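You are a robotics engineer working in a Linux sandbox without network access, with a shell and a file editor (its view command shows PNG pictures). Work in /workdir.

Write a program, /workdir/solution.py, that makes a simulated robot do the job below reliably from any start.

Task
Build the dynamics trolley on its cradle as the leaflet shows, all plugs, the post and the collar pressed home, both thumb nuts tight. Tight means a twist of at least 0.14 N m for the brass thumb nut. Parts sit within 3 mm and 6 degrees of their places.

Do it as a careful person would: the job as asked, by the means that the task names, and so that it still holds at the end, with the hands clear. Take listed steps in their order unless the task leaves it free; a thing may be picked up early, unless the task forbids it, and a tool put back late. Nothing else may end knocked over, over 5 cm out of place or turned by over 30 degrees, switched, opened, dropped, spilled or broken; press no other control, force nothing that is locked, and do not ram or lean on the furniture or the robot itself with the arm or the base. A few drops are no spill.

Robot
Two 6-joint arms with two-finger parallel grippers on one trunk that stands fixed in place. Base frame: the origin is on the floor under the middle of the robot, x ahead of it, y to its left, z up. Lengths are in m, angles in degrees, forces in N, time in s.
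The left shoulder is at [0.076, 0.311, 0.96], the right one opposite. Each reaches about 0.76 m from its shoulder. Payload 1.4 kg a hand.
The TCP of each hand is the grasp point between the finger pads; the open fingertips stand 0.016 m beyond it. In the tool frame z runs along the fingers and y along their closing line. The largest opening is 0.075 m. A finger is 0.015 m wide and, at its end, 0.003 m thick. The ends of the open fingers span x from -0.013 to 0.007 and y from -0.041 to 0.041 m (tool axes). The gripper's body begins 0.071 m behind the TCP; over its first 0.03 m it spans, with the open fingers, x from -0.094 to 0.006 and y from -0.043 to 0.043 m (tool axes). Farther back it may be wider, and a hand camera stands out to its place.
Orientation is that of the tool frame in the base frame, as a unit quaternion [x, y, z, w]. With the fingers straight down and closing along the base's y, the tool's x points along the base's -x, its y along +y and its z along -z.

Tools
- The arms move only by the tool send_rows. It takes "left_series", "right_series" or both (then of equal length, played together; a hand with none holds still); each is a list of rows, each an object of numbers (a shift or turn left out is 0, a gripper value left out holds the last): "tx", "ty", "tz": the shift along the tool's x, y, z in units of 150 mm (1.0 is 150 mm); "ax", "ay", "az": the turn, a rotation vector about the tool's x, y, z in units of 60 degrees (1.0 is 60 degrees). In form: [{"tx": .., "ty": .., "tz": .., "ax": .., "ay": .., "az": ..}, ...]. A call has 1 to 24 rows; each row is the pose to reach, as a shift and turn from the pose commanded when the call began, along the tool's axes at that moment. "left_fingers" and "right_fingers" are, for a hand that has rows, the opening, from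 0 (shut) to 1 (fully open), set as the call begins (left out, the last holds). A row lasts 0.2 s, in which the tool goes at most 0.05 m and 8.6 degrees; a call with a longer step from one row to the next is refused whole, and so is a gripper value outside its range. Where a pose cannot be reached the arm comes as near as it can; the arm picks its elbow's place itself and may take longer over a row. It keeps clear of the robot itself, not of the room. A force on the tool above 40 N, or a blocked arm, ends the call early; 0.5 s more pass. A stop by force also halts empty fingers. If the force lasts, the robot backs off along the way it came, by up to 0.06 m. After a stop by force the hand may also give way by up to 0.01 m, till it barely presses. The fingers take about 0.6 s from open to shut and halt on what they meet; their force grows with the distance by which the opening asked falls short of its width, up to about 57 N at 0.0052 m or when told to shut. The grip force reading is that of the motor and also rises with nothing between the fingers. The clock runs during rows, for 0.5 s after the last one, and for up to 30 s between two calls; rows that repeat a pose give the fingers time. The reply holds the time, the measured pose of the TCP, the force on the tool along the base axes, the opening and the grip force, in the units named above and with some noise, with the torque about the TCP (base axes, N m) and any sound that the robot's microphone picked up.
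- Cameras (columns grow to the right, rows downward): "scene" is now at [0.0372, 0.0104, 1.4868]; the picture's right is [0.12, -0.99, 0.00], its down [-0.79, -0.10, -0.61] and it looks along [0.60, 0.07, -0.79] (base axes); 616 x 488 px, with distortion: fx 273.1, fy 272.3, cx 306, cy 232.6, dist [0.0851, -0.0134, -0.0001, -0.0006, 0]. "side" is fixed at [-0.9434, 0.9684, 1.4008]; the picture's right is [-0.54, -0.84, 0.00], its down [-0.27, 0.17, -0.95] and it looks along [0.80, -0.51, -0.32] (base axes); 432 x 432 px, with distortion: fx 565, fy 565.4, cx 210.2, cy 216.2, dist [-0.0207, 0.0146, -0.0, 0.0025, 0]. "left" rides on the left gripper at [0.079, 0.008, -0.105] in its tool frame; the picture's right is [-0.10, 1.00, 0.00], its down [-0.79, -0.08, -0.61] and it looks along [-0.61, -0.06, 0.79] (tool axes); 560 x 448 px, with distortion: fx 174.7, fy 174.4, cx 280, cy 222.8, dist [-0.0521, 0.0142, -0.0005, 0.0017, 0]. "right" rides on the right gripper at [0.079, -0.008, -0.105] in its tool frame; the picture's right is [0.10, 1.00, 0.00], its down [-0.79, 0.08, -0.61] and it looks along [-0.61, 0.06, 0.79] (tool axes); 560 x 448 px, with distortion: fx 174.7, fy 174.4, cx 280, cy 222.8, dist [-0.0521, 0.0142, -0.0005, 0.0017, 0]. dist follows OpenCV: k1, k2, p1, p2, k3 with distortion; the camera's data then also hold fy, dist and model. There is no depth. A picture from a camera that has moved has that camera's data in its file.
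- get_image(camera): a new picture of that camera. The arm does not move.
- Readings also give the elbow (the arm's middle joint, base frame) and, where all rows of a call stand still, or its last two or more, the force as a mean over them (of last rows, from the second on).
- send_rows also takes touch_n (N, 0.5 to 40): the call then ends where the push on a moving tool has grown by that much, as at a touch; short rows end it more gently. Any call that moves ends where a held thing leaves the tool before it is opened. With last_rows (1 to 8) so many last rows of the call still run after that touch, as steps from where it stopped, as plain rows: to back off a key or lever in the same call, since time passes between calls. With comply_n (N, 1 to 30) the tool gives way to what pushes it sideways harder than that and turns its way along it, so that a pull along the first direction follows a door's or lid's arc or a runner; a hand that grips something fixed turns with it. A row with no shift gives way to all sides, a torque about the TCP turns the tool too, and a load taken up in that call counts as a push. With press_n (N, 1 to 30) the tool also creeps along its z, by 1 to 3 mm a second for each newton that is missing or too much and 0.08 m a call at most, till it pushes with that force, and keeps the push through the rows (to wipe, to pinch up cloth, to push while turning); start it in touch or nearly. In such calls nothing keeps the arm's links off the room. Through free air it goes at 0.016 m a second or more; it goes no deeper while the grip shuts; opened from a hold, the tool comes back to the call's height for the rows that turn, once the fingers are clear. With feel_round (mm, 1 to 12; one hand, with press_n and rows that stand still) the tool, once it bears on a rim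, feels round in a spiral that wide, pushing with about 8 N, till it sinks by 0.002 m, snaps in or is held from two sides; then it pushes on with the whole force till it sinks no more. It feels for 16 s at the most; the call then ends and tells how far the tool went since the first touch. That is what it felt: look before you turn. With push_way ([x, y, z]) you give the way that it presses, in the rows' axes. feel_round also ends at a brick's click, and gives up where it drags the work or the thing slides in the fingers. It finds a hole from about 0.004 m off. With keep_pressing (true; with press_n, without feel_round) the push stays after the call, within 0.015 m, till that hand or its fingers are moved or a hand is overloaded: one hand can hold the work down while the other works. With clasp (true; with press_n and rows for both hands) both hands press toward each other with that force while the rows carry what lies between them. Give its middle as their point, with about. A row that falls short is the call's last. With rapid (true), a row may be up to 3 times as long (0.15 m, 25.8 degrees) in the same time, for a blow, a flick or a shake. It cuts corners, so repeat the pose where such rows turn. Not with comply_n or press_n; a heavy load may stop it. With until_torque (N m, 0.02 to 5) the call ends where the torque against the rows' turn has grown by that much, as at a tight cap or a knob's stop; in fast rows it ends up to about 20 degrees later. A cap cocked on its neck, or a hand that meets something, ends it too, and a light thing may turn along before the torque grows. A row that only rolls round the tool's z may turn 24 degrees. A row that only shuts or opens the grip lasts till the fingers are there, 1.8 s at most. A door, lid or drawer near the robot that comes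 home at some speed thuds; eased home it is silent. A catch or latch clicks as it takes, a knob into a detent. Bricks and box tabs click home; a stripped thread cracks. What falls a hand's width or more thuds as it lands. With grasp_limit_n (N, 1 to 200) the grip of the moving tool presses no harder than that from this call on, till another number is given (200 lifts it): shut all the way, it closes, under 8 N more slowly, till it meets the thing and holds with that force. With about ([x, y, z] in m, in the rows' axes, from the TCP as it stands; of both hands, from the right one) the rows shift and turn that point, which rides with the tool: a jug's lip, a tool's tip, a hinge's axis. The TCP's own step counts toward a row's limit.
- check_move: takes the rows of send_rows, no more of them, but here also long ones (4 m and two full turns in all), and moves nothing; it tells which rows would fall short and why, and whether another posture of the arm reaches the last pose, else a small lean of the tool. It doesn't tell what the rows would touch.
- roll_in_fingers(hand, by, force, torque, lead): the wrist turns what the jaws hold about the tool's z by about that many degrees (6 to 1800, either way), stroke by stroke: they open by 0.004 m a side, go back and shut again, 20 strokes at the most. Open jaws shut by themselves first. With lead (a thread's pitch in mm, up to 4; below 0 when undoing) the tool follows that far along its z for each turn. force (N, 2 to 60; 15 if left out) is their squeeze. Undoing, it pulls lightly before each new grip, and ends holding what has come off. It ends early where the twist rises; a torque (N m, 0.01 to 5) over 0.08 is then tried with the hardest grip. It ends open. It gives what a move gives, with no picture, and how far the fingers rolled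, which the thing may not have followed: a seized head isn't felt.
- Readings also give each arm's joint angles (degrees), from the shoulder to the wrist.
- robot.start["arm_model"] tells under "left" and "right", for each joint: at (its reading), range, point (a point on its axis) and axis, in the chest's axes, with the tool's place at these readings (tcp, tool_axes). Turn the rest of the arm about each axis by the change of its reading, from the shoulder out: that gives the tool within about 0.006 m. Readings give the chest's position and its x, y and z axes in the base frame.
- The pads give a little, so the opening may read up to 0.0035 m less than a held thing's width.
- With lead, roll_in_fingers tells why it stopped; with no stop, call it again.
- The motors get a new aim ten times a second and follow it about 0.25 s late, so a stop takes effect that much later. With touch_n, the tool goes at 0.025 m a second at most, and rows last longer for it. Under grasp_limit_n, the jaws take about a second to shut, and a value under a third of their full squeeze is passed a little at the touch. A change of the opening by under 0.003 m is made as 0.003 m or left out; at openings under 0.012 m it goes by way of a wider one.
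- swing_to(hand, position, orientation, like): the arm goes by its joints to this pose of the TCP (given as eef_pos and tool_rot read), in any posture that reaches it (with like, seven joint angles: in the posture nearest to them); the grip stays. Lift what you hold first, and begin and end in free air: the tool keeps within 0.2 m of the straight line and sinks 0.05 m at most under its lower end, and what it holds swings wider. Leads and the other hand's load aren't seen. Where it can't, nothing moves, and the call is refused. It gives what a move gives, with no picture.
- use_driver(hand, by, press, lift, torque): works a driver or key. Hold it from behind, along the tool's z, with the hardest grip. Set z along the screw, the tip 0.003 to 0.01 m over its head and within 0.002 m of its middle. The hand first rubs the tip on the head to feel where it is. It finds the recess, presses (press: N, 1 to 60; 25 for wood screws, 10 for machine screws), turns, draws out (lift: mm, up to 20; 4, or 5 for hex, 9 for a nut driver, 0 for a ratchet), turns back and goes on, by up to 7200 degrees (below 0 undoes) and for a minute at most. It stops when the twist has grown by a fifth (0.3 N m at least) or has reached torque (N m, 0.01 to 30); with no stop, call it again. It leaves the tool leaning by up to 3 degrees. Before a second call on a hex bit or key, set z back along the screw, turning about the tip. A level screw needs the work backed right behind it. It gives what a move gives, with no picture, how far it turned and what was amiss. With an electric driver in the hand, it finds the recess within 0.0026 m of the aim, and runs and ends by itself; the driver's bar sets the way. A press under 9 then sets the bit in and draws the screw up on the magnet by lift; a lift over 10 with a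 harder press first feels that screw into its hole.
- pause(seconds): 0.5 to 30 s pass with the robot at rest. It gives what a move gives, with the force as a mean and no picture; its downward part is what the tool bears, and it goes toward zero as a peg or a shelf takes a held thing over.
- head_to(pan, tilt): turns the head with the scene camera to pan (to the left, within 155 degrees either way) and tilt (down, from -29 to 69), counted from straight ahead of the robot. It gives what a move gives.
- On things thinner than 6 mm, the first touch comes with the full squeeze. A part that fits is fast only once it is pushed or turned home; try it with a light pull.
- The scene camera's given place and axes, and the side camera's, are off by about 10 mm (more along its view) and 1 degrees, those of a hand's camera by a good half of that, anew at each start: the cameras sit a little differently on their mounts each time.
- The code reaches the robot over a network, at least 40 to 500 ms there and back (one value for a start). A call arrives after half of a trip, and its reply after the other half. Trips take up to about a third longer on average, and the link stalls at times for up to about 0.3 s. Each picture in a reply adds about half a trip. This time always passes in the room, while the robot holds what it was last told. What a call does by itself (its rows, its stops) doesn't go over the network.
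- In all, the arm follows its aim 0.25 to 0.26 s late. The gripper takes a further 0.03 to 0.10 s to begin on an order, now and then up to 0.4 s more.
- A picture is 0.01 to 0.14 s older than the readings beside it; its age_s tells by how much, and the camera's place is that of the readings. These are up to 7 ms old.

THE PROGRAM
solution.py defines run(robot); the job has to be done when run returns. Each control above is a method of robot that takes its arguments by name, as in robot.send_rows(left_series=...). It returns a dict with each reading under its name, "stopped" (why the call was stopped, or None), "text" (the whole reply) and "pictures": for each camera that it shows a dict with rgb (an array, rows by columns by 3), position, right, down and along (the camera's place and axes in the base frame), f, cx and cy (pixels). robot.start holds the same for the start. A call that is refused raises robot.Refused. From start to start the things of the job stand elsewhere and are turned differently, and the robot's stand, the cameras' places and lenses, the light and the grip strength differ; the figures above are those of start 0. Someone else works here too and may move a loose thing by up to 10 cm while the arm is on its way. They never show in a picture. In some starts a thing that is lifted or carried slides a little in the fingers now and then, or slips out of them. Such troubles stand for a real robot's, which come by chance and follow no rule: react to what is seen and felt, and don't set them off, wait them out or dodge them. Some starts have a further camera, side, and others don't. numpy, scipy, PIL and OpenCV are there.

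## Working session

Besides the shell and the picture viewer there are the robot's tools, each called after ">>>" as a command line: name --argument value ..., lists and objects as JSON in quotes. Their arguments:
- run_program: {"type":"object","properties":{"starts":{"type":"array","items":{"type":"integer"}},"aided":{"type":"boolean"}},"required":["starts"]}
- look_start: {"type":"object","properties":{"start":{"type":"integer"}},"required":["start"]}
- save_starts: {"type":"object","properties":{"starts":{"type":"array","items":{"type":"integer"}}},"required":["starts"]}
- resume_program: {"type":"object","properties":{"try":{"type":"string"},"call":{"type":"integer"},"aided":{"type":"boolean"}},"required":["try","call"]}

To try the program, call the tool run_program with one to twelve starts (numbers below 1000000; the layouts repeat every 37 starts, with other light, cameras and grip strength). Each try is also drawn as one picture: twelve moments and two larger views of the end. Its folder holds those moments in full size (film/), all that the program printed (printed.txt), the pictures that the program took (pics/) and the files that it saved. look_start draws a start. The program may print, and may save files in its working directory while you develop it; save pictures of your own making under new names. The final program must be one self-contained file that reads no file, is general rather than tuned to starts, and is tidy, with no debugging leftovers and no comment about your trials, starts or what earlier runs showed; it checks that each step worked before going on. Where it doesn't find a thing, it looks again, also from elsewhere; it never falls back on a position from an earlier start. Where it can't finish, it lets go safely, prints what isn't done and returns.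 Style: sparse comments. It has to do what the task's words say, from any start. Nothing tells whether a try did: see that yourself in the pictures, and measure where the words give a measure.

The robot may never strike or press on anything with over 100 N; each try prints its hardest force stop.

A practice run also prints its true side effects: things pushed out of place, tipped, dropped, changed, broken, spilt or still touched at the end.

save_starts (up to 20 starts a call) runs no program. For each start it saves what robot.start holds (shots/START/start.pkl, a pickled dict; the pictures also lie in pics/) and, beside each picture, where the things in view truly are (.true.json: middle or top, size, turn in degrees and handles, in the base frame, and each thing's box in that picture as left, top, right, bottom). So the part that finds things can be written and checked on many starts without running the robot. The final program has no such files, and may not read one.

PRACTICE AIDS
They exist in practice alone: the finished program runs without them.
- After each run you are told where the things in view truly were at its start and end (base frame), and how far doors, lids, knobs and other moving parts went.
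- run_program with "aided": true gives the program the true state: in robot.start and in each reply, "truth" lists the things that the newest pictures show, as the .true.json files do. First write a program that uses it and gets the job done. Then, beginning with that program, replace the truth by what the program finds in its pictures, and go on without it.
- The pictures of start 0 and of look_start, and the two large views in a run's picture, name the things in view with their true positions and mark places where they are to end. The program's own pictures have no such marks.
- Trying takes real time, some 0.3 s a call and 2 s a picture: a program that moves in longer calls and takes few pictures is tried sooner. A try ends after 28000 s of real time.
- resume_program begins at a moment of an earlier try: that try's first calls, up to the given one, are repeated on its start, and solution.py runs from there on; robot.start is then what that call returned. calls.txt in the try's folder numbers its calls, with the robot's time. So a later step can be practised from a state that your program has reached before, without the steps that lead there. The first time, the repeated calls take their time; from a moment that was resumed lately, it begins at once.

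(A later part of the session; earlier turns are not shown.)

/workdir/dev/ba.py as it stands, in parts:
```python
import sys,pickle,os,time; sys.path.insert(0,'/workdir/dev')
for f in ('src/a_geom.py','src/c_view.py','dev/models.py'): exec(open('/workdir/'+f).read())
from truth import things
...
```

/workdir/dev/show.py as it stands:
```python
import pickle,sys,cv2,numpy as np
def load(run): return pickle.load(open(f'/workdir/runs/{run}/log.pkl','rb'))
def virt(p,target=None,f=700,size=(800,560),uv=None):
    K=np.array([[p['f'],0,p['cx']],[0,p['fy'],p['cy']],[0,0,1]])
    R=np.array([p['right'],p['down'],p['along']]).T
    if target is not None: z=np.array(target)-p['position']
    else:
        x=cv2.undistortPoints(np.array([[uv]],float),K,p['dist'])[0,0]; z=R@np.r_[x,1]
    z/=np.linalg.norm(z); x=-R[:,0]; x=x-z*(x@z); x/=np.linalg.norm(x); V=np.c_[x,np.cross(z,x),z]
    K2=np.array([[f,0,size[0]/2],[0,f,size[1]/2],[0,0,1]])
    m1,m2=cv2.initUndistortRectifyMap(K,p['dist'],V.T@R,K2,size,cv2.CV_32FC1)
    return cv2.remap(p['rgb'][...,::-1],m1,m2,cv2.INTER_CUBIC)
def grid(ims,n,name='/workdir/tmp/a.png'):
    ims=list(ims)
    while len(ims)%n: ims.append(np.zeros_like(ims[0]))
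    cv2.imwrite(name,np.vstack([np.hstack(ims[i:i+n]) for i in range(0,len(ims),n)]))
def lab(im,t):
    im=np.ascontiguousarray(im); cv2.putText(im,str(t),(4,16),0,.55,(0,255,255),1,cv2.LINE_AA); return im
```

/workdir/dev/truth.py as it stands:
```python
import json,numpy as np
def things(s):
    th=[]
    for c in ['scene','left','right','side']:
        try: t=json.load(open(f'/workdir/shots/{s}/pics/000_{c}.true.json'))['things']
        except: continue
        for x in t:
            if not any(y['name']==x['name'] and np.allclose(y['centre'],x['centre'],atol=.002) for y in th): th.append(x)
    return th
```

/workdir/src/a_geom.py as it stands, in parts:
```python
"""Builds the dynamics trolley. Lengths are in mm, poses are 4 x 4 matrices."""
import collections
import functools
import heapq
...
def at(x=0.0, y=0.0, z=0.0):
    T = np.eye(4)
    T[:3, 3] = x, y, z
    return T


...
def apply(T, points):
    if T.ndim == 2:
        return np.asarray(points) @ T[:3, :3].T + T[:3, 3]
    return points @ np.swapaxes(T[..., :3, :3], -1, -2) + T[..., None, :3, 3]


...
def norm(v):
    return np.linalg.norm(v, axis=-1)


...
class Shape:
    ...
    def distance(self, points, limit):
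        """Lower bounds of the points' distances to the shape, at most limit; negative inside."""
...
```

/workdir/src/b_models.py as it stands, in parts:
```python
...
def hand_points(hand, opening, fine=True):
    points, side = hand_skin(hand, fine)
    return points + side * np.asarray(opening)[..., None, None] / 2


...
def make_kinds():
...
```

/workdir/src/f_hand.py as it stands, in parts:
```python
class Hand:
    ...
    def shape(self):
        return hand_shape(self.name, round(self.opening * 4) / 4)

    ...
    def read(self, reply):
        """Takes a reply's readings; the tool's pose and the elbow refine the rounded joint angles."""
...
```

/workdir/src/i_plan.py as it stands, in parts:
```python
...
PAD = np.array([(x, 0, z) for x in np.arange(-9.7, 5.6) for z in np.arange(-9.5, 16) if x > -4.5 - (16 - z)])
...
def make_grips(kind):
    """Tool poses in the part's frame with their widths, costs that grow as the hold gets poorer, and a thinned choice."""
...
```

```bash
cd /workdir && cat src/f_hand.py src/g_cell.py
```

```text
class Hand:
    """One arm. Its joints trail their aim by their friction, and truly stand off their readings."""

    STIFFNESS = np.array([66, 66, 66, 9.5, 9.5, 9.5]) * 1000
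    DRIFT = np.radians([0.15, 0.15, 0.2, 0.35, 0.3, 0.3])
    SCATTER = np.radians([0.07, 0.08, 0.09, 0.07, 0.06, 0.06])

    def __init__(self, belief, name, start):
        self.belief, self.name, self.side = belief, name, 1 if name == 'left' else -1
        self.chain = Chain(start['arm_model'][name], np.array(start['chest position']))
        self.parent, self.local = None, np.zeros(12)
        self.slot = belief.enrol(self, np.r_[np.radians([0.8, 1, 1, 3.5, 3.5, 3.5]), self.DRIFT])
        self.q = np.radians(start[name + '_joint angles'])[self.chain.used]
        self.read(start)
        self.picture = Picture(start['pictures'][name])
        self.mount = inv(self.chain.pose(self.q)) @ self.picture.stated
        self.camera = Body(belief, name, None, self, self.mount, spread((3.5, 3.5, 7), 0.5))
        self.aim, self.synced, self.asked = self.q, False, self.opening
        self.friction, self.bias = np.radians([0.3, 1.25, 0.7, 0.7, 0.6, 0.45]), np.zeros(6)
        self.stiction = np.radians([0.3, 1.6, 0.95, 0.85, 0.7, 0.65])
        self.held, self._cache = None, (None, None)
        self.home = self.chain.solve(at(290, 450 * self.side, 980) @ turn(EY, 180))

    @property
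    def error(self):
        return self.local[:6] + self.local[6:]

    @property
    def pose(self):
        q = self.q + self.error
        if not np.array_equal(q, self._cache[0]):
            self._cache = q, self.chain.pose(q)
        return self._cache[1]

    @property
    def shape(self):
        return hand_shape(self.name, round(self.opening * 4) / 4)

    def nudge(self, change):
        self.local = self.local + change

    def twists(self):
        out = np.zeros((6, len(self.belief.cover)))
        out[:, self.slot] = np.tile(self.chain.jacobian(self.q + self.error), 2)
        return out

    def joints(self, T):
        return self.chain.solve(T) - self.error

    def pose_at(self, q):
        return self.chain.pose(q + self.error)

    def room(self, T):
        q = self.chain.solve(T)
        return np.minimum(self.chain.room(q - self.error), np.nan_to_num(np.degrees(q[..., 2]) - 22, nan=-99.0))

    def read(self, reply):
        """Takes a reply's readings; the tool's pose and the elbow refine the rounded joint angles."""
        def value(key):
            return np.array(reply[f'{self.name}_{key}'])

        q = np.radians(value('joint angles'))[self.chain.used]
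        T, points, axes = self.chain.frames(q)
        J = self.chain.jacobian(q, T[:3, 3])
        elbow = np.cross(axes, points[2] - points).T * (np.arange(6) < 2)
        gap = np.r_[np.zeros(6), (value('eef_pos') * 1000 - T[:3, 3]) / 0.08, (value('elbow') * 1000 - points[2]) / 0.15,
                    rotvec(Rotation.from_quat(value('tool_rot')).as_matrix() @ T[:3, :3].T) / 9e-4]
        A = np.vstack([np.eye(6) / 6e-4, J[:3] / 0.08, elbow / 0.15, J[3:] / 9e-4])
        self.moved_to(q + np.linalg.lstsq(A, gap, rcond=None)[0])
        self.opening, self.force = float(value('opening')) * 1000, value('ft_force')

    def moved_to(self, q):
        """Part of the arm's error changes with its posture, and is forgotten as it moves."""
        keep = np.exp(-np.degrees(np.abs(q - self.q).max()) / 25)
        own, cover = np.arange(self.slot.start + 6, self.slot.stop), self.belief.cover
        cover[own] *= keep
        cover[:, own] *= keep
        cover[own, own] += (1 - keep ** 2) * self.DRIFT ** 2
        self.q, self.local = q, self.local * np.repeat([1, keep], 6)

    def lead(self, path):
        """Aims that draw the joints along a path against their friction."""
        aims, last = [], self.q
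        pull = np.clip((self.aim - self.bias - self.q) / self.friction, -1, 1)
        for q in path:
            pull = np.clip(pull + (q - last) / np.radians(0.08), -1, 1)
            aims.append(q + self.bias + pull * self.friction)
            last = q
        return aims

    def spheres(self, q):
        """Middles of balls of radius 42 that cover the arm's links."""
        points = self.chain.frames(q + self.error)[1]
        return np.vstack([np.linspace(points[j], points[j + 1], n) for j, n in ((1, 7), (2, 7), (3, 3))])
TABLE = 740.0


class Trouble(Exception):
    """A step did not work as meant."""


class Cell:
    """The robot and what it knows of the table: looking, clearances and moves."""

    def __init__(self, robot):
        self.robot, self.belief = robot, Belief()
        self.hands = [Hand(self.belief, name, robot.start) for name in HANDS]
        self.table = Body(self.belief, 'table', Shape(box((170, 1200), 1100, (-30, 0), GREY, drawn=False)), None,
                          at(z=TABLE), spread((0, 0, 1.5), 0))
        walls = [box((-500, 2500), 2500, (-10, 0), (80, 80, 82)), box((1300, 1310), 2500, (0, 2500), (190, 186, 182))]
        walls += [box((-500, 1300), (s * 2000, s * 2010), (0, 2500), (170, 165, 160)) for s in BOTH]
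        trunk = box((-400, 150), 420, (600, 885), (70, 68, 70))
        self.room = Body(self.belief, 'room', Shape(trunk, *walls), None, np.eye(4), np.zeros(6))
        self.head = Body(self.belief, 'scene', None, None, np.eye(4), np.zeros(6))
        self.things = []

    def other(self, hand):
        return self.hands[hand is self.hands[0]]

    def bodies(self):
        return self.hands + self.things + [self.table, self.room]

    def take_picture(self, hand):
        name = hand.name if hand else 'scene'
        picture = Picture(self.robot.get_image(camera=name)['pictures'][name])
        if hand:
            hand.moved_to(hand.chain.solve(picture.stated @ inv(hand.mount)))
            hand.picture = picture
        return picture

    def look(self, hand, *wanted):
        """Takes a picture with a hand's camera; returns how well each wanted body shows in it."""
        picture = self.take_picture(hand)
        if not hand.held and hand.opening > 20:
            self.belief.fit(picture, hand.camera, self.bodies(), [hand])
        return self.belief.see(picture, hand.camera, self.bodies(), wanted)

    def gaps(self, tools, points, limit, ignore=(), only=None):
        """For each tool pose, the least distance of points in its frame to the things around."""
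        world = apply(tools, points)
        best = np.full(world.shape[:-2], float(limit))
        low, high = world.reshape(-1, 3).min(0), world.reshape(-1, 3).max(0)
        for body in self.things + [self.table, self.room] if only is None else only:
            if body not in ignore and body.parent not in self.hands:
                T = body.pose
                corners = apply(T, body.shape.corners)
                if (corners.min(0) - limit < high).all() and (corners.max(0) + limit > low).all():
                    best = np.minimum(best, body.shape.distance(apply(inv(T), world), limit).min(-1))
        return best

    def load_points(self, hand):
        points = hand_points(hand.name, hand.opening)
        return np.vstack([points, apply(hand.held.local, hand.held.shape.skin(5))]) if hand.held else points

    def arms_gap(self, hand, q, other_q, limit, links_only=False):
        """The least distance between the two arms, with what they hold."""
        other = self.other(hand)
        mine, theirs = hand.spheres(q), other.spheres(other_q)
        T, U = hand.pose_at(q), other.pose_at(other_q)
        best = min(limit, norm(mine[:, None] - theirs).min() - 84)
        for arm, tool, balls in ((hand, T, theirs), (other, U, mine)):
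            best = min(best, arm.shape.distance(apply(inv(tool), balls), limit + 42).min() - 42)
        if not links_only and norm(T[:3, 3] - U[:3, 3]) < 480:
            points = apply(inv(U) @ T, self.load_points(hand))
            best = min(best, other.shape.distance(points, limit).min())
            if other.held:
                best = min(best, other.held.shape.distance(apply(inv(other.held.local), points), limit).min())
        return best

    def clearance(self, hand, path, limit):
        tools = np.array([hand.pose_at(q) for q in path])
        arms = [self.arms_gap(hand, q, self.other(hand).q, 2 * limit) / 2 for q in path]
        return np.minimum(self.gaps(tools, self.load_points(hand), limit), arms)

    def call(self, control, **arguments):
        reply = control(**arguments)
        for hand in self.hands:
            hand.read(reply)
        return reply

    def send(self, hand, aims, opening=None, **options):
        """Plays joint aims as rows."""
        scale = np.repeat([150, np.pi / 3], 3)
        if opening is not None:
            hand.asked = float(np.clip(opening, 0, 75))
            options[hand.name + '_fingers'] = hand.asked / 75
        rows, last = [], hand.aim
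        for aim in aims:
            d = unstep(inv(hand.chain.pose(last)) @ hand.chain.pose(aim))
            count = int(max(norm(d[:3]) / 42, np.degrees(norm(d[3:])) / 7.8)) + 1
            rows += list(np.linspace(last, aim, count + 1)[1:])
            last = aim
        for first in range(0, len(rows), 24):
            back, part = inv(hand.chain.pose(hand.aim)), rows[first:first + 24]
            series = [dict(zip(('tx', 'ty', 'tz', 'ax', 'ay', 'az'), (unstep(back @ hand.chain.pose(q)) / scale).tolist()))
                      for q in part]
            reply = self.call(self.robot.send_rows, **{hand.name + '_series': series}, **options)
            hand.aim = part[-1]
            if reply['stopped']:
                hand.aim, hand.synced = hand.q + hand.bias, False
                raise Trouble(f'the {hand.name} arm stopped: {reply["stopped"]}')
        return reply

    def follow(self, hand, path, rest=1, free=True, **options):
        """Draws the joints along a path; in free air their friction is learnt from where they end."""
        before = hand.q
        aims = hand.lead(path)
        self.send(hand, aims + aims[-1:] * rest, **options)
        pull = (hand.aim - hand.bias - path[-1]) / hand.friction
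        moved = (np.abs(pull) > 0.99) & (np.abs(hand.q - before) > np.radians(0.1))
        miss = np.clip(path[-1] - hand.q, -0.008, 0.008) * moved * free
        hand.friction = np.maximum(hand.friction + 0.15 * miss * pull, np.radians(0.15))
        hand.bias = hand.bias + 0.2 * miss

    def line(self, hand, T, pace=12.0, start=None):
        """Joint angles along a straight move of the tool."""
        start = hand.pose if start is None else start
        count = int(max(norm(T[:3, 3] - start[:3, 3]), 3 * angle(start, T)) / pace) + 1
        tools = np.array([blend(start, T, (k + 1) / count) for k in range(count)])
        if hand.room(tools).min() < -3:
            raise Trouble(f'the {hand.name} arm cannot reach')
        return list(hand.joints(tools))

    def slide(self, hand, T, pace=12.0, **options):
        self.follow(hand, self.line(hand, T, pace), **options)

    def route(self, hand, goal):
        """A free path of the joints to the goal, or None."""
        def raised(q, height):
            for lift in (height, height / 2, 0):
                T = at(z=lift) @ hand.pose_at(q)
                if lift == 0 or hand.room(T) > 0:
                    return hand.joints(T)

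        def backed(q):
            T = hand.pose_at(q) @ at(z=-70)
            return hand.joints(T) if hand.room(T) > 0 else q

        ends = self.clearance(hand, [hand.q, goal], 16)
        tops = [[raised(hand.q, h), raised(goal, h)] for h in (60, 140)] + [[backed(hand.q), backed(goal)]]
        ways = [[]] + tops + [[a, hand.home, b] for a, b in tops]
        ways += [[tops[k % 3][0], (hand.q + goal + hand.home) / 3 + self.belief.random.normal(0, 0.3, 6), tops[k // 3 % 3][1]]
                 for k in range(27)]
        for way in ways:
            path = [hand.q]
            for q in way + [goal]:
                A, B = hand.pose_at(path[-1]), hand.pose_at(q)
                size = max(norm(A[:3, 3] - B[:3, 3]) / 28, angle(A, B) / 6, np.degrees(np.abs(q - path[-1]).max()) / 6)
                path += list(np.linspace(path[-1], q, int(size) + 2)[1:])
            path = np.array(path)
            run = np.r_[0, np.cumsum(np.degrees(np.abs(np.diff(path, axis=0)).max(1)))]
            need = np.minimum(15, np.minimum(ends[0] - 1 + run, ends[1] - 1 + run[-1] - run))
            if hand.chain.room(path[1:]).min() > -4 and (self.clearance(hand, path, 16) >= need).all():
                return list(path[1:])
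        return None

    def travel(self, hand, goal, opening=None):
        """Goes to a pose or to joint angles through free air, with the other arm out of the way if need be."""
        goal = hand.joints(goal) if goal.ndim == 2 else goal
        if hand.chain.room(goal) < -4:
            raise Trouble(f'the {hand.name} arm cannot reach')
        other = self.other(hand)
        path = self.route(hand, goal) if self.arms_gap(hand, goal, other.q, 10) > 5 else None
        if path is None and np.abs(other.q - other.home).max() > 0.1:
            away = self.route(other, other.home)
            if away:
                self.follow(other, away)
            path = self.route(hand, goal)
        if path is None:
            raise Trouble(f'the {hand.name} arm has no free way')
        self.follow(hand, path, opening=opening)
        if not hand.synced and self.clearance(hand, [hand.q], 25)[0] >= 20:
            self.swing(hand, goal)

    def swing(self, hand, q):
        """An absolute move, after which the commanded pose is known again."""
        T = hand.chain.pose(q)
        self.call(self.robot.swing_to, hand=hand.name, position=(T[:3, 3] / 1000).tolist(),
                  orientation=Rotation.from_matrix(T[:3, :3]).as_quat().tolist())
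        hand.aim, hand.synced, hand.bias = q, True, np.zeros(6)

    def settle(self, hand, T, point, slack, tries=7):
        """Creeps to the pose till a point that rides with the tool is within slack; returns the miss in slacks.

        Its miss is counted after the shoulder alone has brought it to the right height."""
        local = apply(inv(T), point)
        for left in range(tries, -1, -1):
            now = hand.pose
            J = hand.chain.jacobian(hand.q + hand.error, apply(now, local))
            weights = np.eye(6)
            weights[:2, 2] = -J[:2, 1] / J[2, 1]
            weights /= slack[:, None]
            miss = weights @ np.r_[point - apply(now, local), rotvec(T[:3, :3] @ now[:3, :3].T)]
            size = max(norm(miss[:2]), np.abs(miss[2:]).max())
            if size < 1 or not left:
                return size
            # Each joint that moves may stick or jump, so as few as possible do.
            options = []
            for use in itertools.product((False, True), repeat=6):
                A = weights @ J * use
                change = np.linalg.solve(A.T @ A + np.eye(6) * 300, A.T @ miss)
                if any(use):
                    scatter = np.hypot(hand.SCATTER, 0.25 * change)
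                    options.append((((miss - A @ change) ** 2).sum() + ((A * scatter) ** 2).sum(), change))
            self.jog(hand, min(options, key=lambda option: option[0])[1])

    def jog(self, hand, change):
        """Moves joints by a little. Small steps are made as short pulses, which do not overshoot."""
        way, size, before = np.sign(change), np.abs(change), hand.q
        rest = hand.q + hand.bias
        pulsed = (size < np.radians(0.45)) & (np.arange(6) > 0)
        first = rest + way * np.where(pulsed, hand.stiction + 1.6 * size, hand.friction + size)
        then = np.where(pulsed, rest + change, first)
        self.send(hand, [np.where(way != 0, aim, hand.aim) for aim in (first, then)])
        short = np.clip(size - (hand.q - before) * way, -0.004, 0.004) * np.abs(way)
        hand.stiction = np.clip(hand.stiction + 0.8 * short * pulsed, 0.8 * hand.friction, 2.2 * hand.friction)

    def push(self, hand, force, torque=np.zeros(3), point=None, rows=2, **options):
        """Leans on what the hand touches, with a force at a point."""
        J = hand.chain.jacobian(hand.q + hand.error, hand.pose[:3, 3] if point is None else point)
        load = J.T @ np.r_[force, torque] / hand.STIFFNESS
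        goal = hand.q + hand.bias + load + np.clip(load, -hand.friction, hand.friction)
        count = int(np.degrees(np.abs(goal - hand.aim).max()) / 4) + 1
        return self.send(hand, list(np.linspace(hand.aim, goal, count + 1)[1:]) + [goal] * (rows - 1), **options)

    def fingers(self, hand, opening, limit=None):
        options = {} if limit is None else {'grasp_limit_n': limit}
        self.send(hand, [hand.aim] * 2, opening, **options)
```

```bash
cd /workdir && cat src/h_find.py src/i_plan.py
```

```text
class Finder(Cell):
    """Finds the cradle, the boards and the parts."""

    HEAD_POSES = ((0, 52), (20, 48), (-20, 48), (0, 62))

    def __init__(self, robot):
        super().__init__(robot)
        self.kinds, self.parts, self.boards = make_kinds(), [], []
        self.cradle = self.add('cradle', cradle_shape(), self.table, np.eye(4))
        self.chassis = self.add('chassis', chassis_shape(), self.cradle, np.eye(4), (0.6, 0.6, 0.2), (0.1, 0.1, 0.5))
        for extras, places in BOARDS:
            board = self.add('board', Shape(BOARD, *extras), self.table, np.eye(4))
            self.boards.append(board)
            for name, place in places:
                kind = self.kinds[name]
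                part = self.add(name, kind.shape, board, place, (0.6, 0.6, 0.3), (0.4, 0.4, 0.5))
                part.kind, part.seated = kind, False
                self.parts.append(part)

    def add(self, name, shape, parent, local, shift=0, degrees=0):
        body = Body(self.belief, name, shape, parent, local, np.zeros(6))
        body.loosen(spread(shift, degrees))
        body.found = True
        self.things.append(body)
        return body

    def family(self, body):
        return [body] + [member for child in self.things if child.parent is body for member in self.family(child)]

    def park(self):
        for hand in self.hands:
            if np.abs(hand.q - hand.home).max() > 0.1:
                self.travel(hand, hand.home)

    def overview(self, pan, tilt):
        self.call(self.robot.head_to, pan=pan, tilt=tilt)
        picture = self.take_picture(None)
        self.head.put(None, picture.stated, np.zeros(6))
        self.head.loosen(spread((8, 8, 15), 1.0), picture.stated)
        return picture

    def top_view(self, picture, camera, height):
        """Points in a level plane over the table, and their tones as under a neutral light."""
        grid = np.stack(np.meshgrid(np.arange(170, 900, 3.0), np.arange(-800, 800, 3.0), TABLE + height, indexing='ij'), -1)[:, :, 0]
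        local = apply(inv(camera.pose), grid)
        uv = picture.project(local)
        tones, seen = lookup(picture.tones(0.7), uv), picture.inside(uv) & (local[..., 2] > 0)
        middle = seen & (np.abs(grid[..., 0] - 520) < 220) & (np.abs(grid[..., 1]) < 650)
        tones = tones - np.median(tones[middle], 0) + tone(np.array(GREY))
        return grid, np.where(seen[..., None], tones, 9)

    @staticmethod
    def spots(grid, likeness, size, count):
        """The middles of the best patches of about that size."""
        score = cv2.GaussianBlur(likeness.astype(np.float32), (0, 0), size / 10)
        for _ in range(count):
            k = np.unravel_index(score.argmax(), score.shape)
            if score[k] > 0.08:
                yield grid[k]
            score[norm(grid - grid[k]) < size] = 0

    def guess(self, picture, camera, body, poses, reach, blur):
        """Tries the body at each pose with level shifts within reach; returns the best scores and shifted poses."""
        bodies, scores, shifted = self.bodies(), np.zeros(len(poses)), list(poses)
        wanted = [bodies.index(b) for b in self.family(body)]
        for n, pose in enumerate(poses):
            body.local = inv(body.parent.pose) @ pose
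            outline = Outline(picture, camera.pose, [(b.shape, b.pose) for b in bodies], wanted, 2.0)
            if len(outline.uv) >= 10:
                pick = self.belief.random.permutation(len(outline.uv))[:160]
                slope = outline.slope[pick, :, :2]
                line = np.linspace(-reach, reach, min(int(reach * np.median(norm(slope)) / blur) * 2 + 3, 31))
                shifts = np.array(list(itertools.product(line, line)))
                uv = outline.uv[pick] + np.einsum('nij,kj->kni', slope, shifts)
                score = (outline.match(uv, blur, 1.2 * blur + 0.5, pick) - 0.15).sum(1) / np.sqrt(len(pick))
                scores[n], shifted[n] = score.max(), at(*shifts[score.argmax()]) @ pose
        body.local = inv(body.parent.pose) @ shifted[scores.argmax()]
        return scores, shifted

    def viewpoints(self, hand, point, distance):
        """Poses from which the hand's camera sees the point clear of the fingers, the handiest first."""
        heading = np.degrees(np.arctan2(*(point - hand.chain.points[0])[1::-1]))
        target = hand.mount[:3, 3] + distance * unit(np.array([-0.3, 0, 0.95]))
        choices = np.array(list(itertools.product(range(-50, 51, 25), range(-15, 76, 15), (0, -40, 40))))
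        tools = np.array([at(*point) @ turn(EZ, heading + a) @ turn(EY, 180 - pitch) @ turn(EZ, roll) @ at(*-target)
                          for a, pitch, roll in choices])
        order = np.argsort(np.abs(choices) @ (0.3, 1, 0.3))
        return [T for T in tools[order[hand.room(tools[order]) > 8]] if self.gaps(T, self.load_points(hand), 25) >= 25]

    def view(self, hand, point, distance, choice=0):
        """Takes the camera to a viewpoint; each choice looks from another side."""
        tools = self.viewpoints(hand, point, distance)
        for _ in range(choice):
            tools = [T for T in tools if angle(T, tools[0]) > 35] or tools
        if tools:
            self.travel(hand, tools[0])
        return bool(tools)

    def nearest_hands(self, point):
        return sorted(self.hands, key=lambda hand: norm(hand.chain.points[0] - point))

    def on_table(self):
        return [b for root in [self.cradle] + self.boards + self.parts if root.parent is self.table and root.found for b in self.family(root)]

    def find_fixtures(self):
        fixtures = [(self.cradle, BLUE, 45, 150)] + [(board, WOOD, 22, 260) for board in self.boards]
        for pan, tilt in self.HEAD_POSES:
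            picture = self.overview(pan, tilt)
            for body, *_ in fixtures:
                body.local = at(z=-2000)
            for body, colour, height, size in fixtures:
                grid, tones = self.top_view(picture, self.head, height)
                spots = self.spots(grid, likeness(tones, colour), size, 3)
                poses = [at(x, y, TABLE) @ turn(EZ, yaw) for x, y, _ in spots for yaw in range(-138, -40, 6)]
                self.guess(picture, self.head, body, poses, 36, 1.6)
                body.put(self.table, body.local, spread((25, 25, 0.2), (0.05, 0.05, 4)))
            scores = self.belief.see(picture, self.head, self.bodies(), self.on_table())
            if all(scores.get(body, 0) > 0.45 for body, *_ in fixtures):
                return scores
        raise Trouble('the cradle and the boards were not found')

    def survey(self):
        for hand in self.hands:
            if hand.q[0] * hand.side < -0.2 or hand.pose[2, 3] < 900:
                self.travel(hand, hand.home)
            self.swing(hand, hand.home)
        seen = self.find_fixtures()
        for hand, board in zip(self.hands, sorted(self.boards, key=lambda b: -b.pose[1, 3])):
            for fixture in (board, self.cradle):
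                for choice in range(3):
                    self.view(hand, apply(fixture.pose, fixture.shape.centre), 270, choice)
                    scores = self.look(hand, *self.family(fixture))
                    if scores.get(fixture, 0) > 0.45:
                        seen.update((body, max(score, seen.get(body, 0))) for body, score in scores.items())
                        break
                else:
                    raise Trouble(f'the {hand.name} camera does not show the {fixture.name}')
            self.travel(hand, hand.home)
        for part in self.parts:
            if seen.get(part, 0) < 0.25:
                self.lose(part)
        return seen

    def lose(self, part):
        part.put(self.table, at(z=-2000), np.zeros(6))
        part.found = False

    def strange(self, picture, camera, colour):
        """Where on the table a small patch of a colour shows that nothing known explains."""
        grid, tones = self.top_view(picture, camera, 18)
        eye = camera.pose[:3, 3]
        colours = cast(eye, unit(grid - eye).reshape(-1, 3), [(b.shape, b.pose) for b in self.bodies()])[2].reshape(grid.shape)
        known = tone(cv2.GaussianBlur(np.abs(colours).astype(np.float32), (0, 0), 1))
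        way = tone(np.array(colour)) - known
        share = np.clip(((tones - known) * way).sum(-1) / ((way ** 2).sum(-1) + 0.03), 0, 1.3)
        like = np.minimum(share, 1) * np.exp(-0.5 * (norm(tones - known - share[..., None] * way) / 0.2) ** 2)
        like = (like * (colours[..., 0] >= 0)).astype(np.float32)
        return grid, np.maximum(like - cv2.medianBlur((like * 255).astype(np.uint8), 25) / 255, 0)

    def inspect(self, part, spot):
        """Looks at a spot from two sides to see if and how the part lies there."""
        hand = self.nearest_hands(spot)[0]
        heights = spot[2] + 60 - np.arange(0, 80.0)
        column = np.c_[np.tile(spot[:2], (80, 1)), heights][:, None]
        floor = heights[np.argmax(self.gaps(np.eye(4), column, 1, only=[self.table, self.cradle] + self.boards) < 0.5)]
        poses = [at(*spot[:2], floor) @ turn(EZ, yaw) @ rest for rest in resting_poses(part.kind) for yaw in range(0, 360, 10)]
        total = 0
        for choice in range(2):
            self.lose(part)
            if not self.view(hand, np.r_[spot[:2], floor + 10], 170, choice):
                return False
            self.look(hand, *self.on_table())
            scores, poses = self.guess(hand.picture, hand.camera, part, poses, 5 if choice else 22, 1.0 if choice else 1.6)
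            order = np.argsort(-(total + scores))[:40]
            total, poses = (total + scores)[order], [poses[k] for k in order]
        part.put(self.table, inv(self.table.pose) @ poses[0], spread((2, 2, 0.6), (1.5, 1.5, 5)))
        part.found = self.belief.see(hand.picture, hand.camera, self.bodies(), [part]).get(part, 0) > 0.45
        if not part.found:
            self.lose(part)
        return part.found

    def search(self, part):
        self.lose(part)
        tried = []
        for pan, tilt in self.HEAD_POSES:
            self.park()
            picture = self.overview(pan, tilt)
            self.belief.see(picture, self.head, self.bodies(), self.on_table())
            for spot in self.spots(*self.strange(picture, self.head, part.kind.colour), 30, 3):
                if all(norm(spot - other) > 15 for other in tried):
                    tried.append(spot)
                    if self.inspect(part, spot):
                        return
        raise Trouble(f'the {part.name} was not found')


def resting_poses(kind):
    """The ways in which a part can lie on a level surface, with its middle over the origin."""
    hard = [s for s in kind.shape.solids if s.hard]
    middle = np.average([s.corners.mean(0) for s in hard], 0, [s.hull.volume for s in hard])
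    planes = Solid(np.vstack([s.corners for s in hard]), None).planes
    heights = -(planes[:, :3] @ middle + planes[:, 3])
    poses, downs = [], []
    for k in np.argsort(heights):
        down = planes[k, :3]
        stable = (planes[:, :3] @ (middle + heights[k] * down) + planes[:, 3]).max() < 0.01
        if stable and all((kind.same[:, :3, :3] @ other @ down).max() < 0.97 for other in downs):
            downs.append(down)
            T = np.eye(4)
            side = unit(np.cross(down, (0.36, 0.48, 0.8)))
            T[:3, :3] = side, np.cross(side, down), -down
            poses.append(at(z=heights[k]) @ T @ at(*-middle))
    return poses
Grip = collections.namedtuple('Grip', 'hand pose width')
PAD = np.array([(x, 0, z) for x in np.arange(-9.7, 5.6) for z in np.arange(-9.5, 16) if x > -4.5 - (16 - z)])
PLAY = 7.0


def make_grips(kind):
    """Tool poses in the part's frame with their widths, costs that grow as the hold gets poorer, and a thinned choice."""
    grips = []
    for frame, half, axes in kind.holds:
        for k, degrees, flip in itertools.product(map('xyz'.index, axes), range(0, 360, 10), BOTH):
            closing = flip * np.eye(3)[k]
            ahead = turn(np.eye(3)[k], degrees)[:3, :3] @ np.eye(3)[k - 1]
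            facing = np.eye(4)
            facing[:3, :3] = np.c_[np.cross(closing, ahead), closing, ahead]
            reach = np.abs(ahead) @ half
            depths = np.arange(min(reach + 2.5, 13), max(3 - reach, -13), -2 if reach < 9 else -3.5)
            points = hand_points('left', 2 * half[k] + 4)
            points = points[(points[:, 2] > -25) | (np.arange(len(points)) % 3 == 0)]
            for (n, depth), aside in itertools.product(enumerate(depths), (1, -3, 5)):
                T = facing @ at(aside, 0, depth - 16)
                pad = apply(T, PAD)
                pad = pad[(np.abs(pad) <= np.maximum(half, 2.5)).all(1)]
                if len(pad) >= 19 and kind.shape.distance(apply(frame @ T, points), 3).min() > 1.2:
                    lever = np.cross(apply(frame, pad.mean(0)) - kind.shape.centre, frame[:3, k])
                    cost = 70 / len(pad) + 0.025 * norm(lever * (1, 1, 1 if kind.flips else 0.3)) + 0.05 * abs(aside - 1)
                    grips.append((frame @ T, 2 * half[k], cost, degrees % 30 == 0 and aside == 1 and n % 2 == 0))
    return tuple(map(np.array, zip(*grips)))


class Stand:
    """How well a hand, with each of some grips, gets at a part in a given pose."""

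    def __init__(self, cell, hand, part, pose, grips, widths, lift, strain):
        self.cell, self.hand, self.part, self.widths = cell, hand, part, widths
        self.lifts = np.array([at(z=z) for z in np.arange(0, lift + 8, 8.0)])
        self.tools = pose @ part.kind.same @ grips[:, None]
        room = np.minimum(hand.room(self.tools), hand.room(self.lifts[-1] @ self.tools))
        lean = np.degrees(np.arccos(np.clip(-self.tools[..., 2, 2], -1, 1)))
        self.costs = np.where((room > 3) & (lean < 82), strain * (lean / 40) ** 2 + 0.12 * np.maximum(16 - room, 0), np.inf)
        i, s = np.nonzero(self.costs < np.inf)
        if len(i):
            gaps = cell.gaps(self.tools[i, s], hand_points(hand.name, widths[i] + PLAY, False), 5, [part])
            self.costs[i, s] += np.where(gaps > 1, 0.1 * (5 - gaps), np.inf)
            self.costs += 0.01 * np.nan_to_num(np.abs(np.degrees(hand.chain.solve(self.tools)[..., 5]))) / 3
        self.checked = np.zeros(self.costs.shape, bool)

    def best(self, i):
        """The cost and the tool's pose for one grip, after a close check of the clearance."""
        while True:
            s = self.costs[i].argmin()
            if self.checked[i, s] or self.costs[i, s] == np.inf:
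                return self.costs[i, s], self.tools[i, s]
            points = hand_points(self.hand.name, self.widths[i] + PLAY)
            gap = self.cell.gaps(self.lifts @ self.tools[i, s], points, 5, [self.part]).min()
            self.costs[i, s] += 0.15 * (5 - gap) if gap > 1 else np.inf
            self.checked[i, s] = True

    def choice(self, extra, count):
        """The best grips here, no two alike."""
        found = []
        for i in np.argsort(self.costs.min(1) + extra):
            if len(found) >= count or self.costs[i].min() == np.inf:
                break
            unlike = np.abs(self.tools[found, 0, :3] - self.tools[i, 0, :3]) * (25, 25, 25, 1)
            if (unlike.max((1, 2)) > 5.5).all() and self.best(i)[0] < np.inf:
                found.append(i)
        return found


class Planner(Finder):
    """Chooses the grips that bring a part to its seat, from hand to hand if need be."""

    HANDOVER = 3.0

    def plan(self, part, seat, holding=None):
        """Returns a cost and the grips in turn; holding is the grip in which the part already is."""
        kind = part.kind
        kind.grips = kind.grips or make_grips(kind)
        poses, widths, costs, plain = kind.grips
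        if holding:
            poses, widths = np.r_[poses, [holding.pose]], np.r_[widths, holding.width]
            costs, plain = np.r_[costs, 0], np.r_[plain, False]
        strain = 1.5 if kind.pressed else 1.0
        seats = {h: Stand(self, h, part, seat, poses, widths, kind.travel + 10, strain) for h in self.hands}
        queue, order, starts, best = [], itertools.count(), {}, (np.inf, None)
        if holding:
            best = seats[holding.hand].best(len(poses) - 1)[0], [holding]
            starts[holding.hand] = [(0.0, len(poses) - 1, holding)]
        for hand in () if holding else self.hands:
            pick = Stand(self, hand, part, part.pose, poses, widths, 24, 0.5)

            def start(i):
                cost, tool = pick.best(i)
                return cost + costs[i], i, Grip(hand, inv(part.pose) @ tool, widths[i])

            floor = pick.costs.min(1) + seats[hand].costs.min(1) + costs
            for i in np.argsort(floor):
                if floor[i] < best[0] and start(i)[0] + seats[hand].best(i)[0] < best[0]:
                    best = start(i)[0] + seats[hand].best(i)[0], [start(i)[2]]
            if best[0] > self.HANDOVER + 2:
                starts[hand] = [start(i) for i in pick.choice(costs, 70)]
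        if best[0] < self.HANDOVER + 2:
            return best
        ends = {h: seats[h].choice(costs, 70) for h in self.hands}
        least = {h: min([seats[h].best(i)[0] + costs[i] for i in ends[h]], default=np.inf) for h in self.hands}
        rest = {h: self.HANDOVER + min(least[self.other(h)], least[h] + self.HANDOVER + 0.4) for h in self.hands}
        for hand, options in starts.items():
            for cost, i, grip in options:
                heapq.heappush(queue, (cost + rest[hand], next(order), cost, i, [grip], False))
        middle = np.flatnonzero(plain & (costs < 1.6))
        same = kind.same[::2] if kind.round else kind.same
        done = set()
        while queue and queue[0][0] < best[0] and len(done) < 150:
            _, _, cost, i, chain, last = heapq.heappop(queue)
            grip = chain[-1]
            if not last and (grip.hand, i) in done:
                continue
            if len(chain) > 1 and (self.hands_gap(*chain[-2:]) < 2.5 or self.meeting(part, *chain[-2:]) is None):
                continue
            if last:
                return cost, chain
            done.add((grip.hand, i))
            taker = self.other(grip.hand)
            others = np.union1d(middle if len(chain) < 3 else [], ends[taker]).astype(int)
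            tools = same @ poses[others, None]
            gaps = self.rough_gaps(grip, taker, tools, widths[others])
            for n, j in enumerate(others):
                for s in np.argsort(-gaps[n])[:3]:
                    if gaps[n, s] > 2.5:
                        total = cost + self.HANDOVER + costs[j] + 0.15 * (8 - gaps[n, s])
                        longer = chain + [Grip(taker, tools[n, s], widths[j])]
                        if j in ends[taker]:
                            whole = total + seats[taker].best(j)[0]
                            heapq.heappush(queue, (whole, next(order), whole, j, longer, True))
                        if len(chain) < 3:
                            heapq.heappush(queue, (total + rest[taker], next(order), total, j, longer, False))
        return best

    @staticmethod
    def rough_gaps(grip, taker, tools, widths):
        """Distances between a hand that grips and the other hand at many poses."""
        gaps = np.full(tools.shape[:2], -1.0)
        n, s = np.nonzero(tools[..., :3, 2] @ grip.pose[:3, 2] < 0.6)
        shape = hand_shape(grip.hand.name, round(grip.width + PLAY / 2))
        for fine, stride in ((False, 1), (True, 7)):
            if len(n):
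                points = hand_points(taker.name, widths[n] + PLAY / 2, fine)[:, ::stride]
                gaps[n, s] = shape.distance(apply(inv(grip.pose) @ tools[n, s], points), 8).min(1)
                n, s = n[gaps[n, s] > 2.5], s[gaps[n, s] > 2.5]
        return gaps

    @staticmethod
    def hands_gap(first, second):
        """The least distance between two hands on one part, as either opens and backs away."""
        backing, least = np.array([at(z=-z) for z in (0, 10, 22, 40)]), 8
        for one, two in ((first, second), (second, first)):
            points = apply(inv(one.pose) @ two.pose @ backing, hand_points(two.hand.name, two.width + PLAY))
            least = min(least, hand_shape(one.hand.name, round(one.width)).distance(points, 8).min())
            if least < 2.5:
                break
        return least

    def meeting(self, part, giver, taker):
        """A pose of the part over the free table at which both hands hold it at ease, or None."""
        random = np.random.default_rng(1)
        poses = np.tile(np.eye(4), (2500, 1, 1))
        poses[:, :3, :3] = Rotation.random(len(poses), random).as_matrix()
        poses[:, :3, 3] = random.uniform((-170, -60, 130), (-100, 60, 260), (len(poses), 3)) + self.cradle.pose[:3, 3] * (1, 0.5, 1)
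        room = np.minimum(giver.hand.room(poses @ giver.pose), taker.hand.room(poses @ taker.pose))
        good = np.flatnonzero(room > 10)
        poses, room = poses[good], room[good]
        for grip in (giver, taker) if len(good) else ():
            room = np.minimum(room, grip.hand.room(poses @ grip.pose @ at(z=-45)))
        for k in np.argsort(0.05 * poses[:, 2, 3] - np.minimum(room, 28))[:25]:
            tools = [poses[k] @ grip.pose for grip in (giver, taker)]
            free = min(self.gaps(T, hand_points(grip.hand.name, 75), 25, [part]) for T, grip in zip(tools, (giver, taker)))
            joints = giver.hand.joints(tools[0]), taker.hand.joints(tools[1])
            if room[k] > 10 and free >= 25 and self.arms_gap(giver.hand, *joints, 30, links_only=True) >= 20:
                return poses[k]
        return None
```

```bash
cd /workdir && cat dev/lib.py; cat tmp/pl.py; cat solution.py; ls runs; ls tmp | head -100
```

```text
import sys,os,pickle,time,glob,traceback,json
sys.path.insert(0,'/workdir/dev')
for _f in sorted(glob.glob('/workdir/src/*.py')): exec(compile(open(_f).read(),_f,'exec'))
np.set_printoptions(precision=2,suppress=True,linewidth=170)
from show import grid,lab
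from truth import things
def overlay(pic,cam,bodies,wanted,scale=3,box=None,flip=True):
    im=cv2.resize(np.clip(pic.rgb[...,::-1],0,255).astype(np.uint8),None,fx=scale,fy=scale,interpolation=cv2.INTER_CUBIC)
    o=Outline(pic,cam,[(b.shape,b.pose) for b in bodies],[bodies.index(b) for b in wanted],3)
    if len(o.uv):
        for (u,v),m in zip((o.uv+.5)*scale-.5,o.match()): cv2.circle(im,(int(u*16),int(v*16)),13,(0,255,0) if m>.3 else (255,0,255),-1,cv2.LINE_AA,4)
    if box: im=im[box[1]*scale:box[3]*scale,box[0]*scale:box[2]*scale]
    return cv2.rotate(im,cv2.ROTATE_180) if flip else im
class Rec:
    """Records all calls."""
    def __init__(s,robot,n=0): s.robot=robot; s.start=robot.start; s.Refused=robot.Refused; s.log=[]; s.n=n; s.t=0; s.truth=None
    def __getattr__(s,name):
        if name.startswith('__'): raise AttributeError(name)
        def f(**k):
            r=getattr(s.robot,name)(**k); s.n+=1; s.log.append((s.n,name,k,r)); s.t=r.get('time_s',s.t)
            if 'truth' in r and name=='get_image': s.truth=r['truth']
            return r
        return f
    def save(s): pickle.dump((s.start,s.log),open('log.pkl','wb'))
class Replay:
    Refused=RuntimeError
    def __init__(s,run): s.start,s.log=pickle.load(open(glob.glob(f'/workdir/runs/{run}*/log.pkl')[0],'rb')); s.i=0; s.n=0; s.t=0; s.truth=None
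    def __getattr__(s,name):
        if name.startswith('__'): raise AttributeError(name)
        def f(**k):
            n,nm,kk,r=s.log[s.i]; assert nm==name,(n,nm,name); s.i+=1; s.n=n; s.t=r.get('time_s',s.t)
            if 'truth' in r and name=='get_image': s.truth=r['truth']
            return r
        return f
def dump(c,name):
    r=c.robot; c.robot=None
    try:
        class P(pickle.Pickler):
            def persistent_id(s,o):
                for k,v in c.kinds.items():
                    if o is v: return ('kind',k)
                    if o is v.shape: return ('shape',k)
                if o is c.kinds: return ('kinds',0)
        for h in c.hands: h.picture._tones={}
        P(open(name,'wb')).dump(c)
    finally: c.robot=r
def load(name,robot=None):
    kinds=make_kinds()
    class U(pickle.Unpickler):
        def persistent_load(s,p): return kinds if p[0]=='kinds' else kinds[p[1]] if p[0]=='kind' else kinds[p[1]].shape
    c=U(open(name,'rb')).load(); c.robot=robot; return c
import sys; sys.path.insert(0,'/workdir/dev')
from lib import *
LAY=pickle.load(open('/workdir/tmp/layouts.pkl','rb'))
st=pickle.load(open('/workdir/shots/0/start.pkl','rb'))
KINDS=make_kinds()
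def world(s,flip=0,cls=None):
    class R: start=st
    c=(cls or Planner)(R()); L=LAY[s]
    C=L['C'].copy()
    if s in (8,12,13,14,15,21,25,34,36): C[:2,3]=min(3,round(((L['L'][0,3]+L['R'][0,3])/2+45-438)/50))*50+438, round((L['R'][1,3]+312)/50)*50
    for b,T in zip([c.cradle]+c.boards,(C,L['L'],L['R'])): b.local=at(z=-TABLE)@T
    for p in c.parts: p.kind=KINDS[p.name]
    ks=[p for p in c.parts if p.name=='keeper']
    for k in L['keepers']:
        if k['centre'][2]<.755:
            p=ks.pop(); p.parent=c.table; p.local=at(k['centre'][0]*1000,k['centre'][1]*1000,8.6)@turn(EZ,k['yaw']+180*flip)@turn(EX,90)@at(z=-2)
    for h in c.hands: h.q=h.home
    return c
def desc(c,part,seat,chain):
    if chain is None: return 'NONE'
    lean=lambda T:round(np.degrees(np.arccos(np.clip(-T[2,2],-1,1))))
    g=chain[-1]; S=Stand(c,g.hand,part,seat,g.pose[None],np.array([g.width]),part.kind.travel+10,1); T=S.best(0)[1]
    return f"{lean(part.pose@chain[0].pose)}"+''.join(f"{g.hand.name[0].upper()}{'xyz'[np.abs(g.pose[:3,1]).argmax()] if not part.kind.round else ''}" for g in chain)+f"{lean(T)}"
if __name__=='__main__':
  for s in map(int,sys.argv[2:]):
    c=world(s,int(sys.argv[1])); out=[]; t=time.time()
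    for name,carrier,place in STEPS:
        car=[b for b in c.things if b.name==carrier][0]; seat=car.pose@place
        part=[p for p in c.parts if p.name==name and not p.seated][0]
        t1=time.time(); cost,chain=c.plan(part,seat); out.append(f"{name[:4]}{'_' if part.parent is c.table else ''}:{desc(c,part,seat,chain)}/{cost:.0f}"+(f'({time.time()-t1:.0f}s)' if time.time()-t1>8 else ''))
        part.parent,part.local,part.seated=car,place,True
    print(s,c.cradle.pose[:2,3].round(-1).astype(int),' '.join(out),round(time.time()-t),flush=True)
import sys; sys.path.insert(0,'/workdir/dev')
from lib import *
def run(robot):
    r=Rec(robot); c=Finder(r)
    try:
        seen=c.survey(); print([(b.name,round(float(v),2)) for b,v in seen.items() if v<.55])
        print(c.cradle.pose[:2,3],[np.degrees(h.error) for h in c.hands])
        dump(c,'surveyed.pkl')
        n=sum(not p.found for p in c.parts)
        if n:
            pic=c.overview(0,52); c.belief.see(pic,c.head,c.bodies(),c.on_table())
            g,l=c.strange(pic,c.head,YELLOW)
            for i,p in enumerate(list(c.spots(g,l,30,n))):
                h=c.nearest_hands(p)[0]
                for k in range(2):
                    c.view(h,p,170,k); c.look(h,*c.on_table()); c.spot=p; dump(c,f'close{i}{k}.pkl')
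    except Exception: traceback.print_exc(file=sys.stdout)
    r.save()
004_start2
005_start0
006_start7
007_start7
008_start5
009_start5
010_start0
011_start1
011_start2
012_start2
013_start0
013_start6
__pycache__
a.png
b.png
ba.py
ba0.pkl
ba1.pkl
d1.py
f1.py
fing.py
fing2.py
fing3.py
g.py
id.py
id2.py
id3.py
id4.py
id5.py
k.py
k1.py
k2.py
lay.py
layouts.pkl
loc.py
loc2.py
mounts.pkl
o1.txt
o2.txt
p1.py
p2.py
p3.py
pl.py
rel.py
s1.py
s2.py
s3.py
t1.py
tab.py
vv.py
```

View /workdir/start0/pics/000_scene.png

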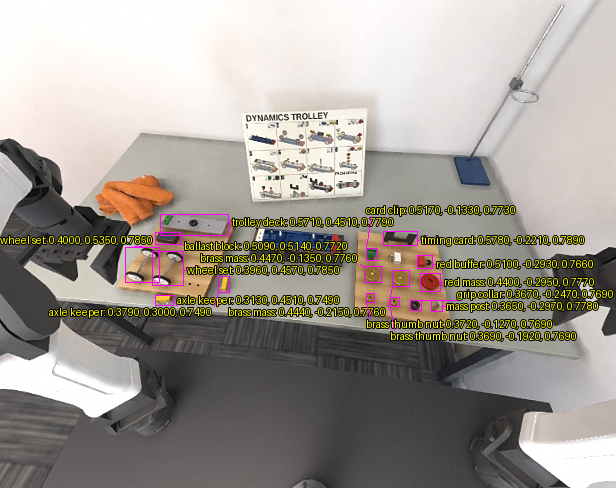

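```bash
cd /workdir && ls runs/013_start6 runs/006_start7 | head -60; cat dev/show.py; cat runs/013_start6/calls.txt | head -40
```

```text
runs/006_start7:
calls.txt
film
film.png
log.pkl
pics
printed.txt
solution.py

runs/013_start6:
calls.txt
close00.pkl
close01.pkl
film
film.png
log.pkl
pics
printed.txt
solution.py
surveyed.pkl
import pickle,sys,cv2,numpy as np
def load(run): return pickle.load(open(f'/workdir/runs/{run}/log.pkl','rb'))
def virt(p,target=None,f=700,size=(800,560),uv=None):
    K=np.array([[p['f'],0,p['cx']],[0,p['fy'],p['cy']],[0,0,1]])
    R=np.array([p['right'],p['down'],p['along']]).T
    if target is not None: z=np.array(target)-p['position']
    else:
        x=cv2.undistortPoints(np.array([[uv]],float),K,p['dist'])[0,0]; z=R@np.r_[x,1]
    z/=np.linalg.norm(z); x=-R[:,0]; x=x-z*(x@z); x/=np.linalg.norm(x); V=np.c_[x,np.cross(z,x),z]
    K2=np.array([[f,0,size[0]/2],[0,f,size[1]/2],[0,0,1]])
    m1,m2=cv2.initUndistortRectifyMap(K,p['dist'],V.T@R,K2,size,cv2.CV_32FC1)
    return cv2.remap(p['rgb'][...,::-1],m1,m2,cv2.INTER_CUBIC)
def grid(ims,n,name='/workdir/tmp/a.png'):
    ims=list(ims)
    while len(ims)%n: ims.append(np.zeros_like(ims[0]))
    cv2.imwrite(name,np.vstack([np.hstack(ims[i:i+n]) for i in range(0,len(ims),n)]))
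def lab(im,t):
    im=np.ascontiguousarray(im); cv2.putText(im,str(t),(4,16),0,.55,(0,255,255),1,cv2.LINE_AA); return im
1 1.4 s send_rows
2 2.2 s swing_to
3 3.0 s swing_to
4 3.8 s swing_to
5 5.0 s head_to
6 5.0 s get_image
7 9.1 s send_rows
8 9.1 s get_image
9 12.5 s send_rows
10 12.6 s get_image
11 17.0 s send_rows
12 20.1 s send_rows
13 20.2 s get_image
14 23.4 s send_rows
15 23.5 s get_image
16 28.4 s send_rows
17 29.4 s head_to
18 29.5 s get_image
19 32.7 s send_rows
20 32.7 s get_image
21 35.3 s send_rows
22 35.3 s get_image
```

```bash
cd /workdir && python3 - <<'E'
import re
s=open('src/i_plan.py').read()
a=s.index("            reach = np.abs(ahead) @ half")
b=s.index("    return tuple(map(np.array, zip(*grips)))")
new='''            reach = np.abs(ahead) @ half
            depths = np.arange(min(reach + 2.5, 13), max(3 - reach, -13), -0.5)
            points = hand_points('left', 2 * half[k] + 4)
            points = points[(points[:, 2] > -25) | (np.arange(len(points)) % 5 == 0)]
            for aside in (1, -3, 4) if len(depths) else ():
                tools = facing @ np.array([at(aside, 0, depth - 16) for depth in depths])
                deepest = bisect.bisect(tools, False, key=lambda T: kind.shape.distance(apply(frame @ T, points), 3).min() > 1.2)
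                for n, T in enumerate(tools[deepest::5 if reach < 9 else 7]):
                    pad = apply(T, PAD)
                    pad = pad[(np.abs(pad) <= np.maximum(half, 2.5)).all(1)]
                    if len(pad) >= 17 and kind.shape.distance(apply(frame @ T, points), 3).min() > 1.2:
                        lever = np.cross(apply(frame, pad.mean(0)) - kind.shape.centre, frame[:3, k])
                        cost = 70 / len(pad) + 0.025 * norm(lever * (1, 1, 1 if kind.flips else 0.3)) + 0.05 * abs(aside - 1)
                        grips.append((frame @ T, 2 * half[k], cost, degrees % 30 == 0 and aside == 1 and n % 2 == 0))
'''
s=s[:a]+new+s[b:]
open('src/i_plan.py','w').write(s)
s=open('src/a_geom.py').read().replace("import collections\n","import bisect\nimport collections\n")
open('src/a_geom.py','w').write(s)
E
python3 --version
cat > tmp/t1.py <<'E'
import sys; sys.path.insert(0,'/workdir/dev')
from lib import *
K=make_kinds()
for n,k in K.items():
    t=time.time(); g=make_grips(k); print(n,len(g[0]),g[3].sum(),g[2].min().round(2),round(time.time()-t,1))
    if n=='deck':
        P,w,c,_=g
        m=(w<30)&(np.abs(P[:,0,1])>.999)
        for T,cc in zip(P[m],c[m]):
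            if T[2,2]<0 and T[0,1]>0: print(round(np.degrees(np.arctan2(T[1,2],-T[2,2]))),T[:3,3].round(1),round(cc,1),end=' | ')
        print()
E
python3 tmp/t1.py
```

```text
Python 3.13.15
wheel set 1240 80 0.62 0.7
ballast 3264 184 0.2 0.7
keeper 4500 260 0.31 1.3
tow eye 2370 152 0.36 1.0
buffer 2556 172 0.37 1.1
deck 1292 99 0.52 1.1
-40 [ 0.   7.4 23.5] 3.2 | -30 [ 0.   4.8 24.2] 3.0 | -20 [ 0.   6.4 24.6] 3.8 | -20 [ 0.   2.1 24.6] 2.9 | -10 [ 0.   3.5 24.4] 2.8 | -10 [ 0.  -0.5 24.6] 2.9 | -10 [ 0.   6.6 24.3] 3.6 | 0 [ 0.   1.  23.7] 2.4 | 0 [ 0.   1.  26.2] 3.6 | 0 [ 0.  -3.  23.7] 2.6 | 0 [ 0.  -3.  26.2] 3.8 | 0 [ 0.   4.  23.7] 2.7 | 0 [ 0.   4.  26.2] 4.0 | 10 [ 0.  -1.5 24.2] 2.5 | 10 [ 0.  -5.5 24. ] 3.1 | 10 [ 0.   1.6 24.2] 2.8 | 10 [ 0.   1.1 26.7] 4.4 | 20 [ 0.  -4.2 24.4] 2.9 | 20 [ 0.  -1.  24.5] 2.8 | 30 [ 0.  -6.7 23.7] 3.2 | 30 [ 0.  -3.4 23.9] 2.7 | 40 [ 0.  -5.7 23. ] 2.7 | 
nut 812 52 0.94 0.2
post 1116 68 0.82 0.3
brass mass 444 32 1.75 0.1
red mass 646 38 1.17 0.2
clip 3500 206 0.33 1.2
collar 812 52 0.94 0.2
card 3918 224 0.41 1.0
```

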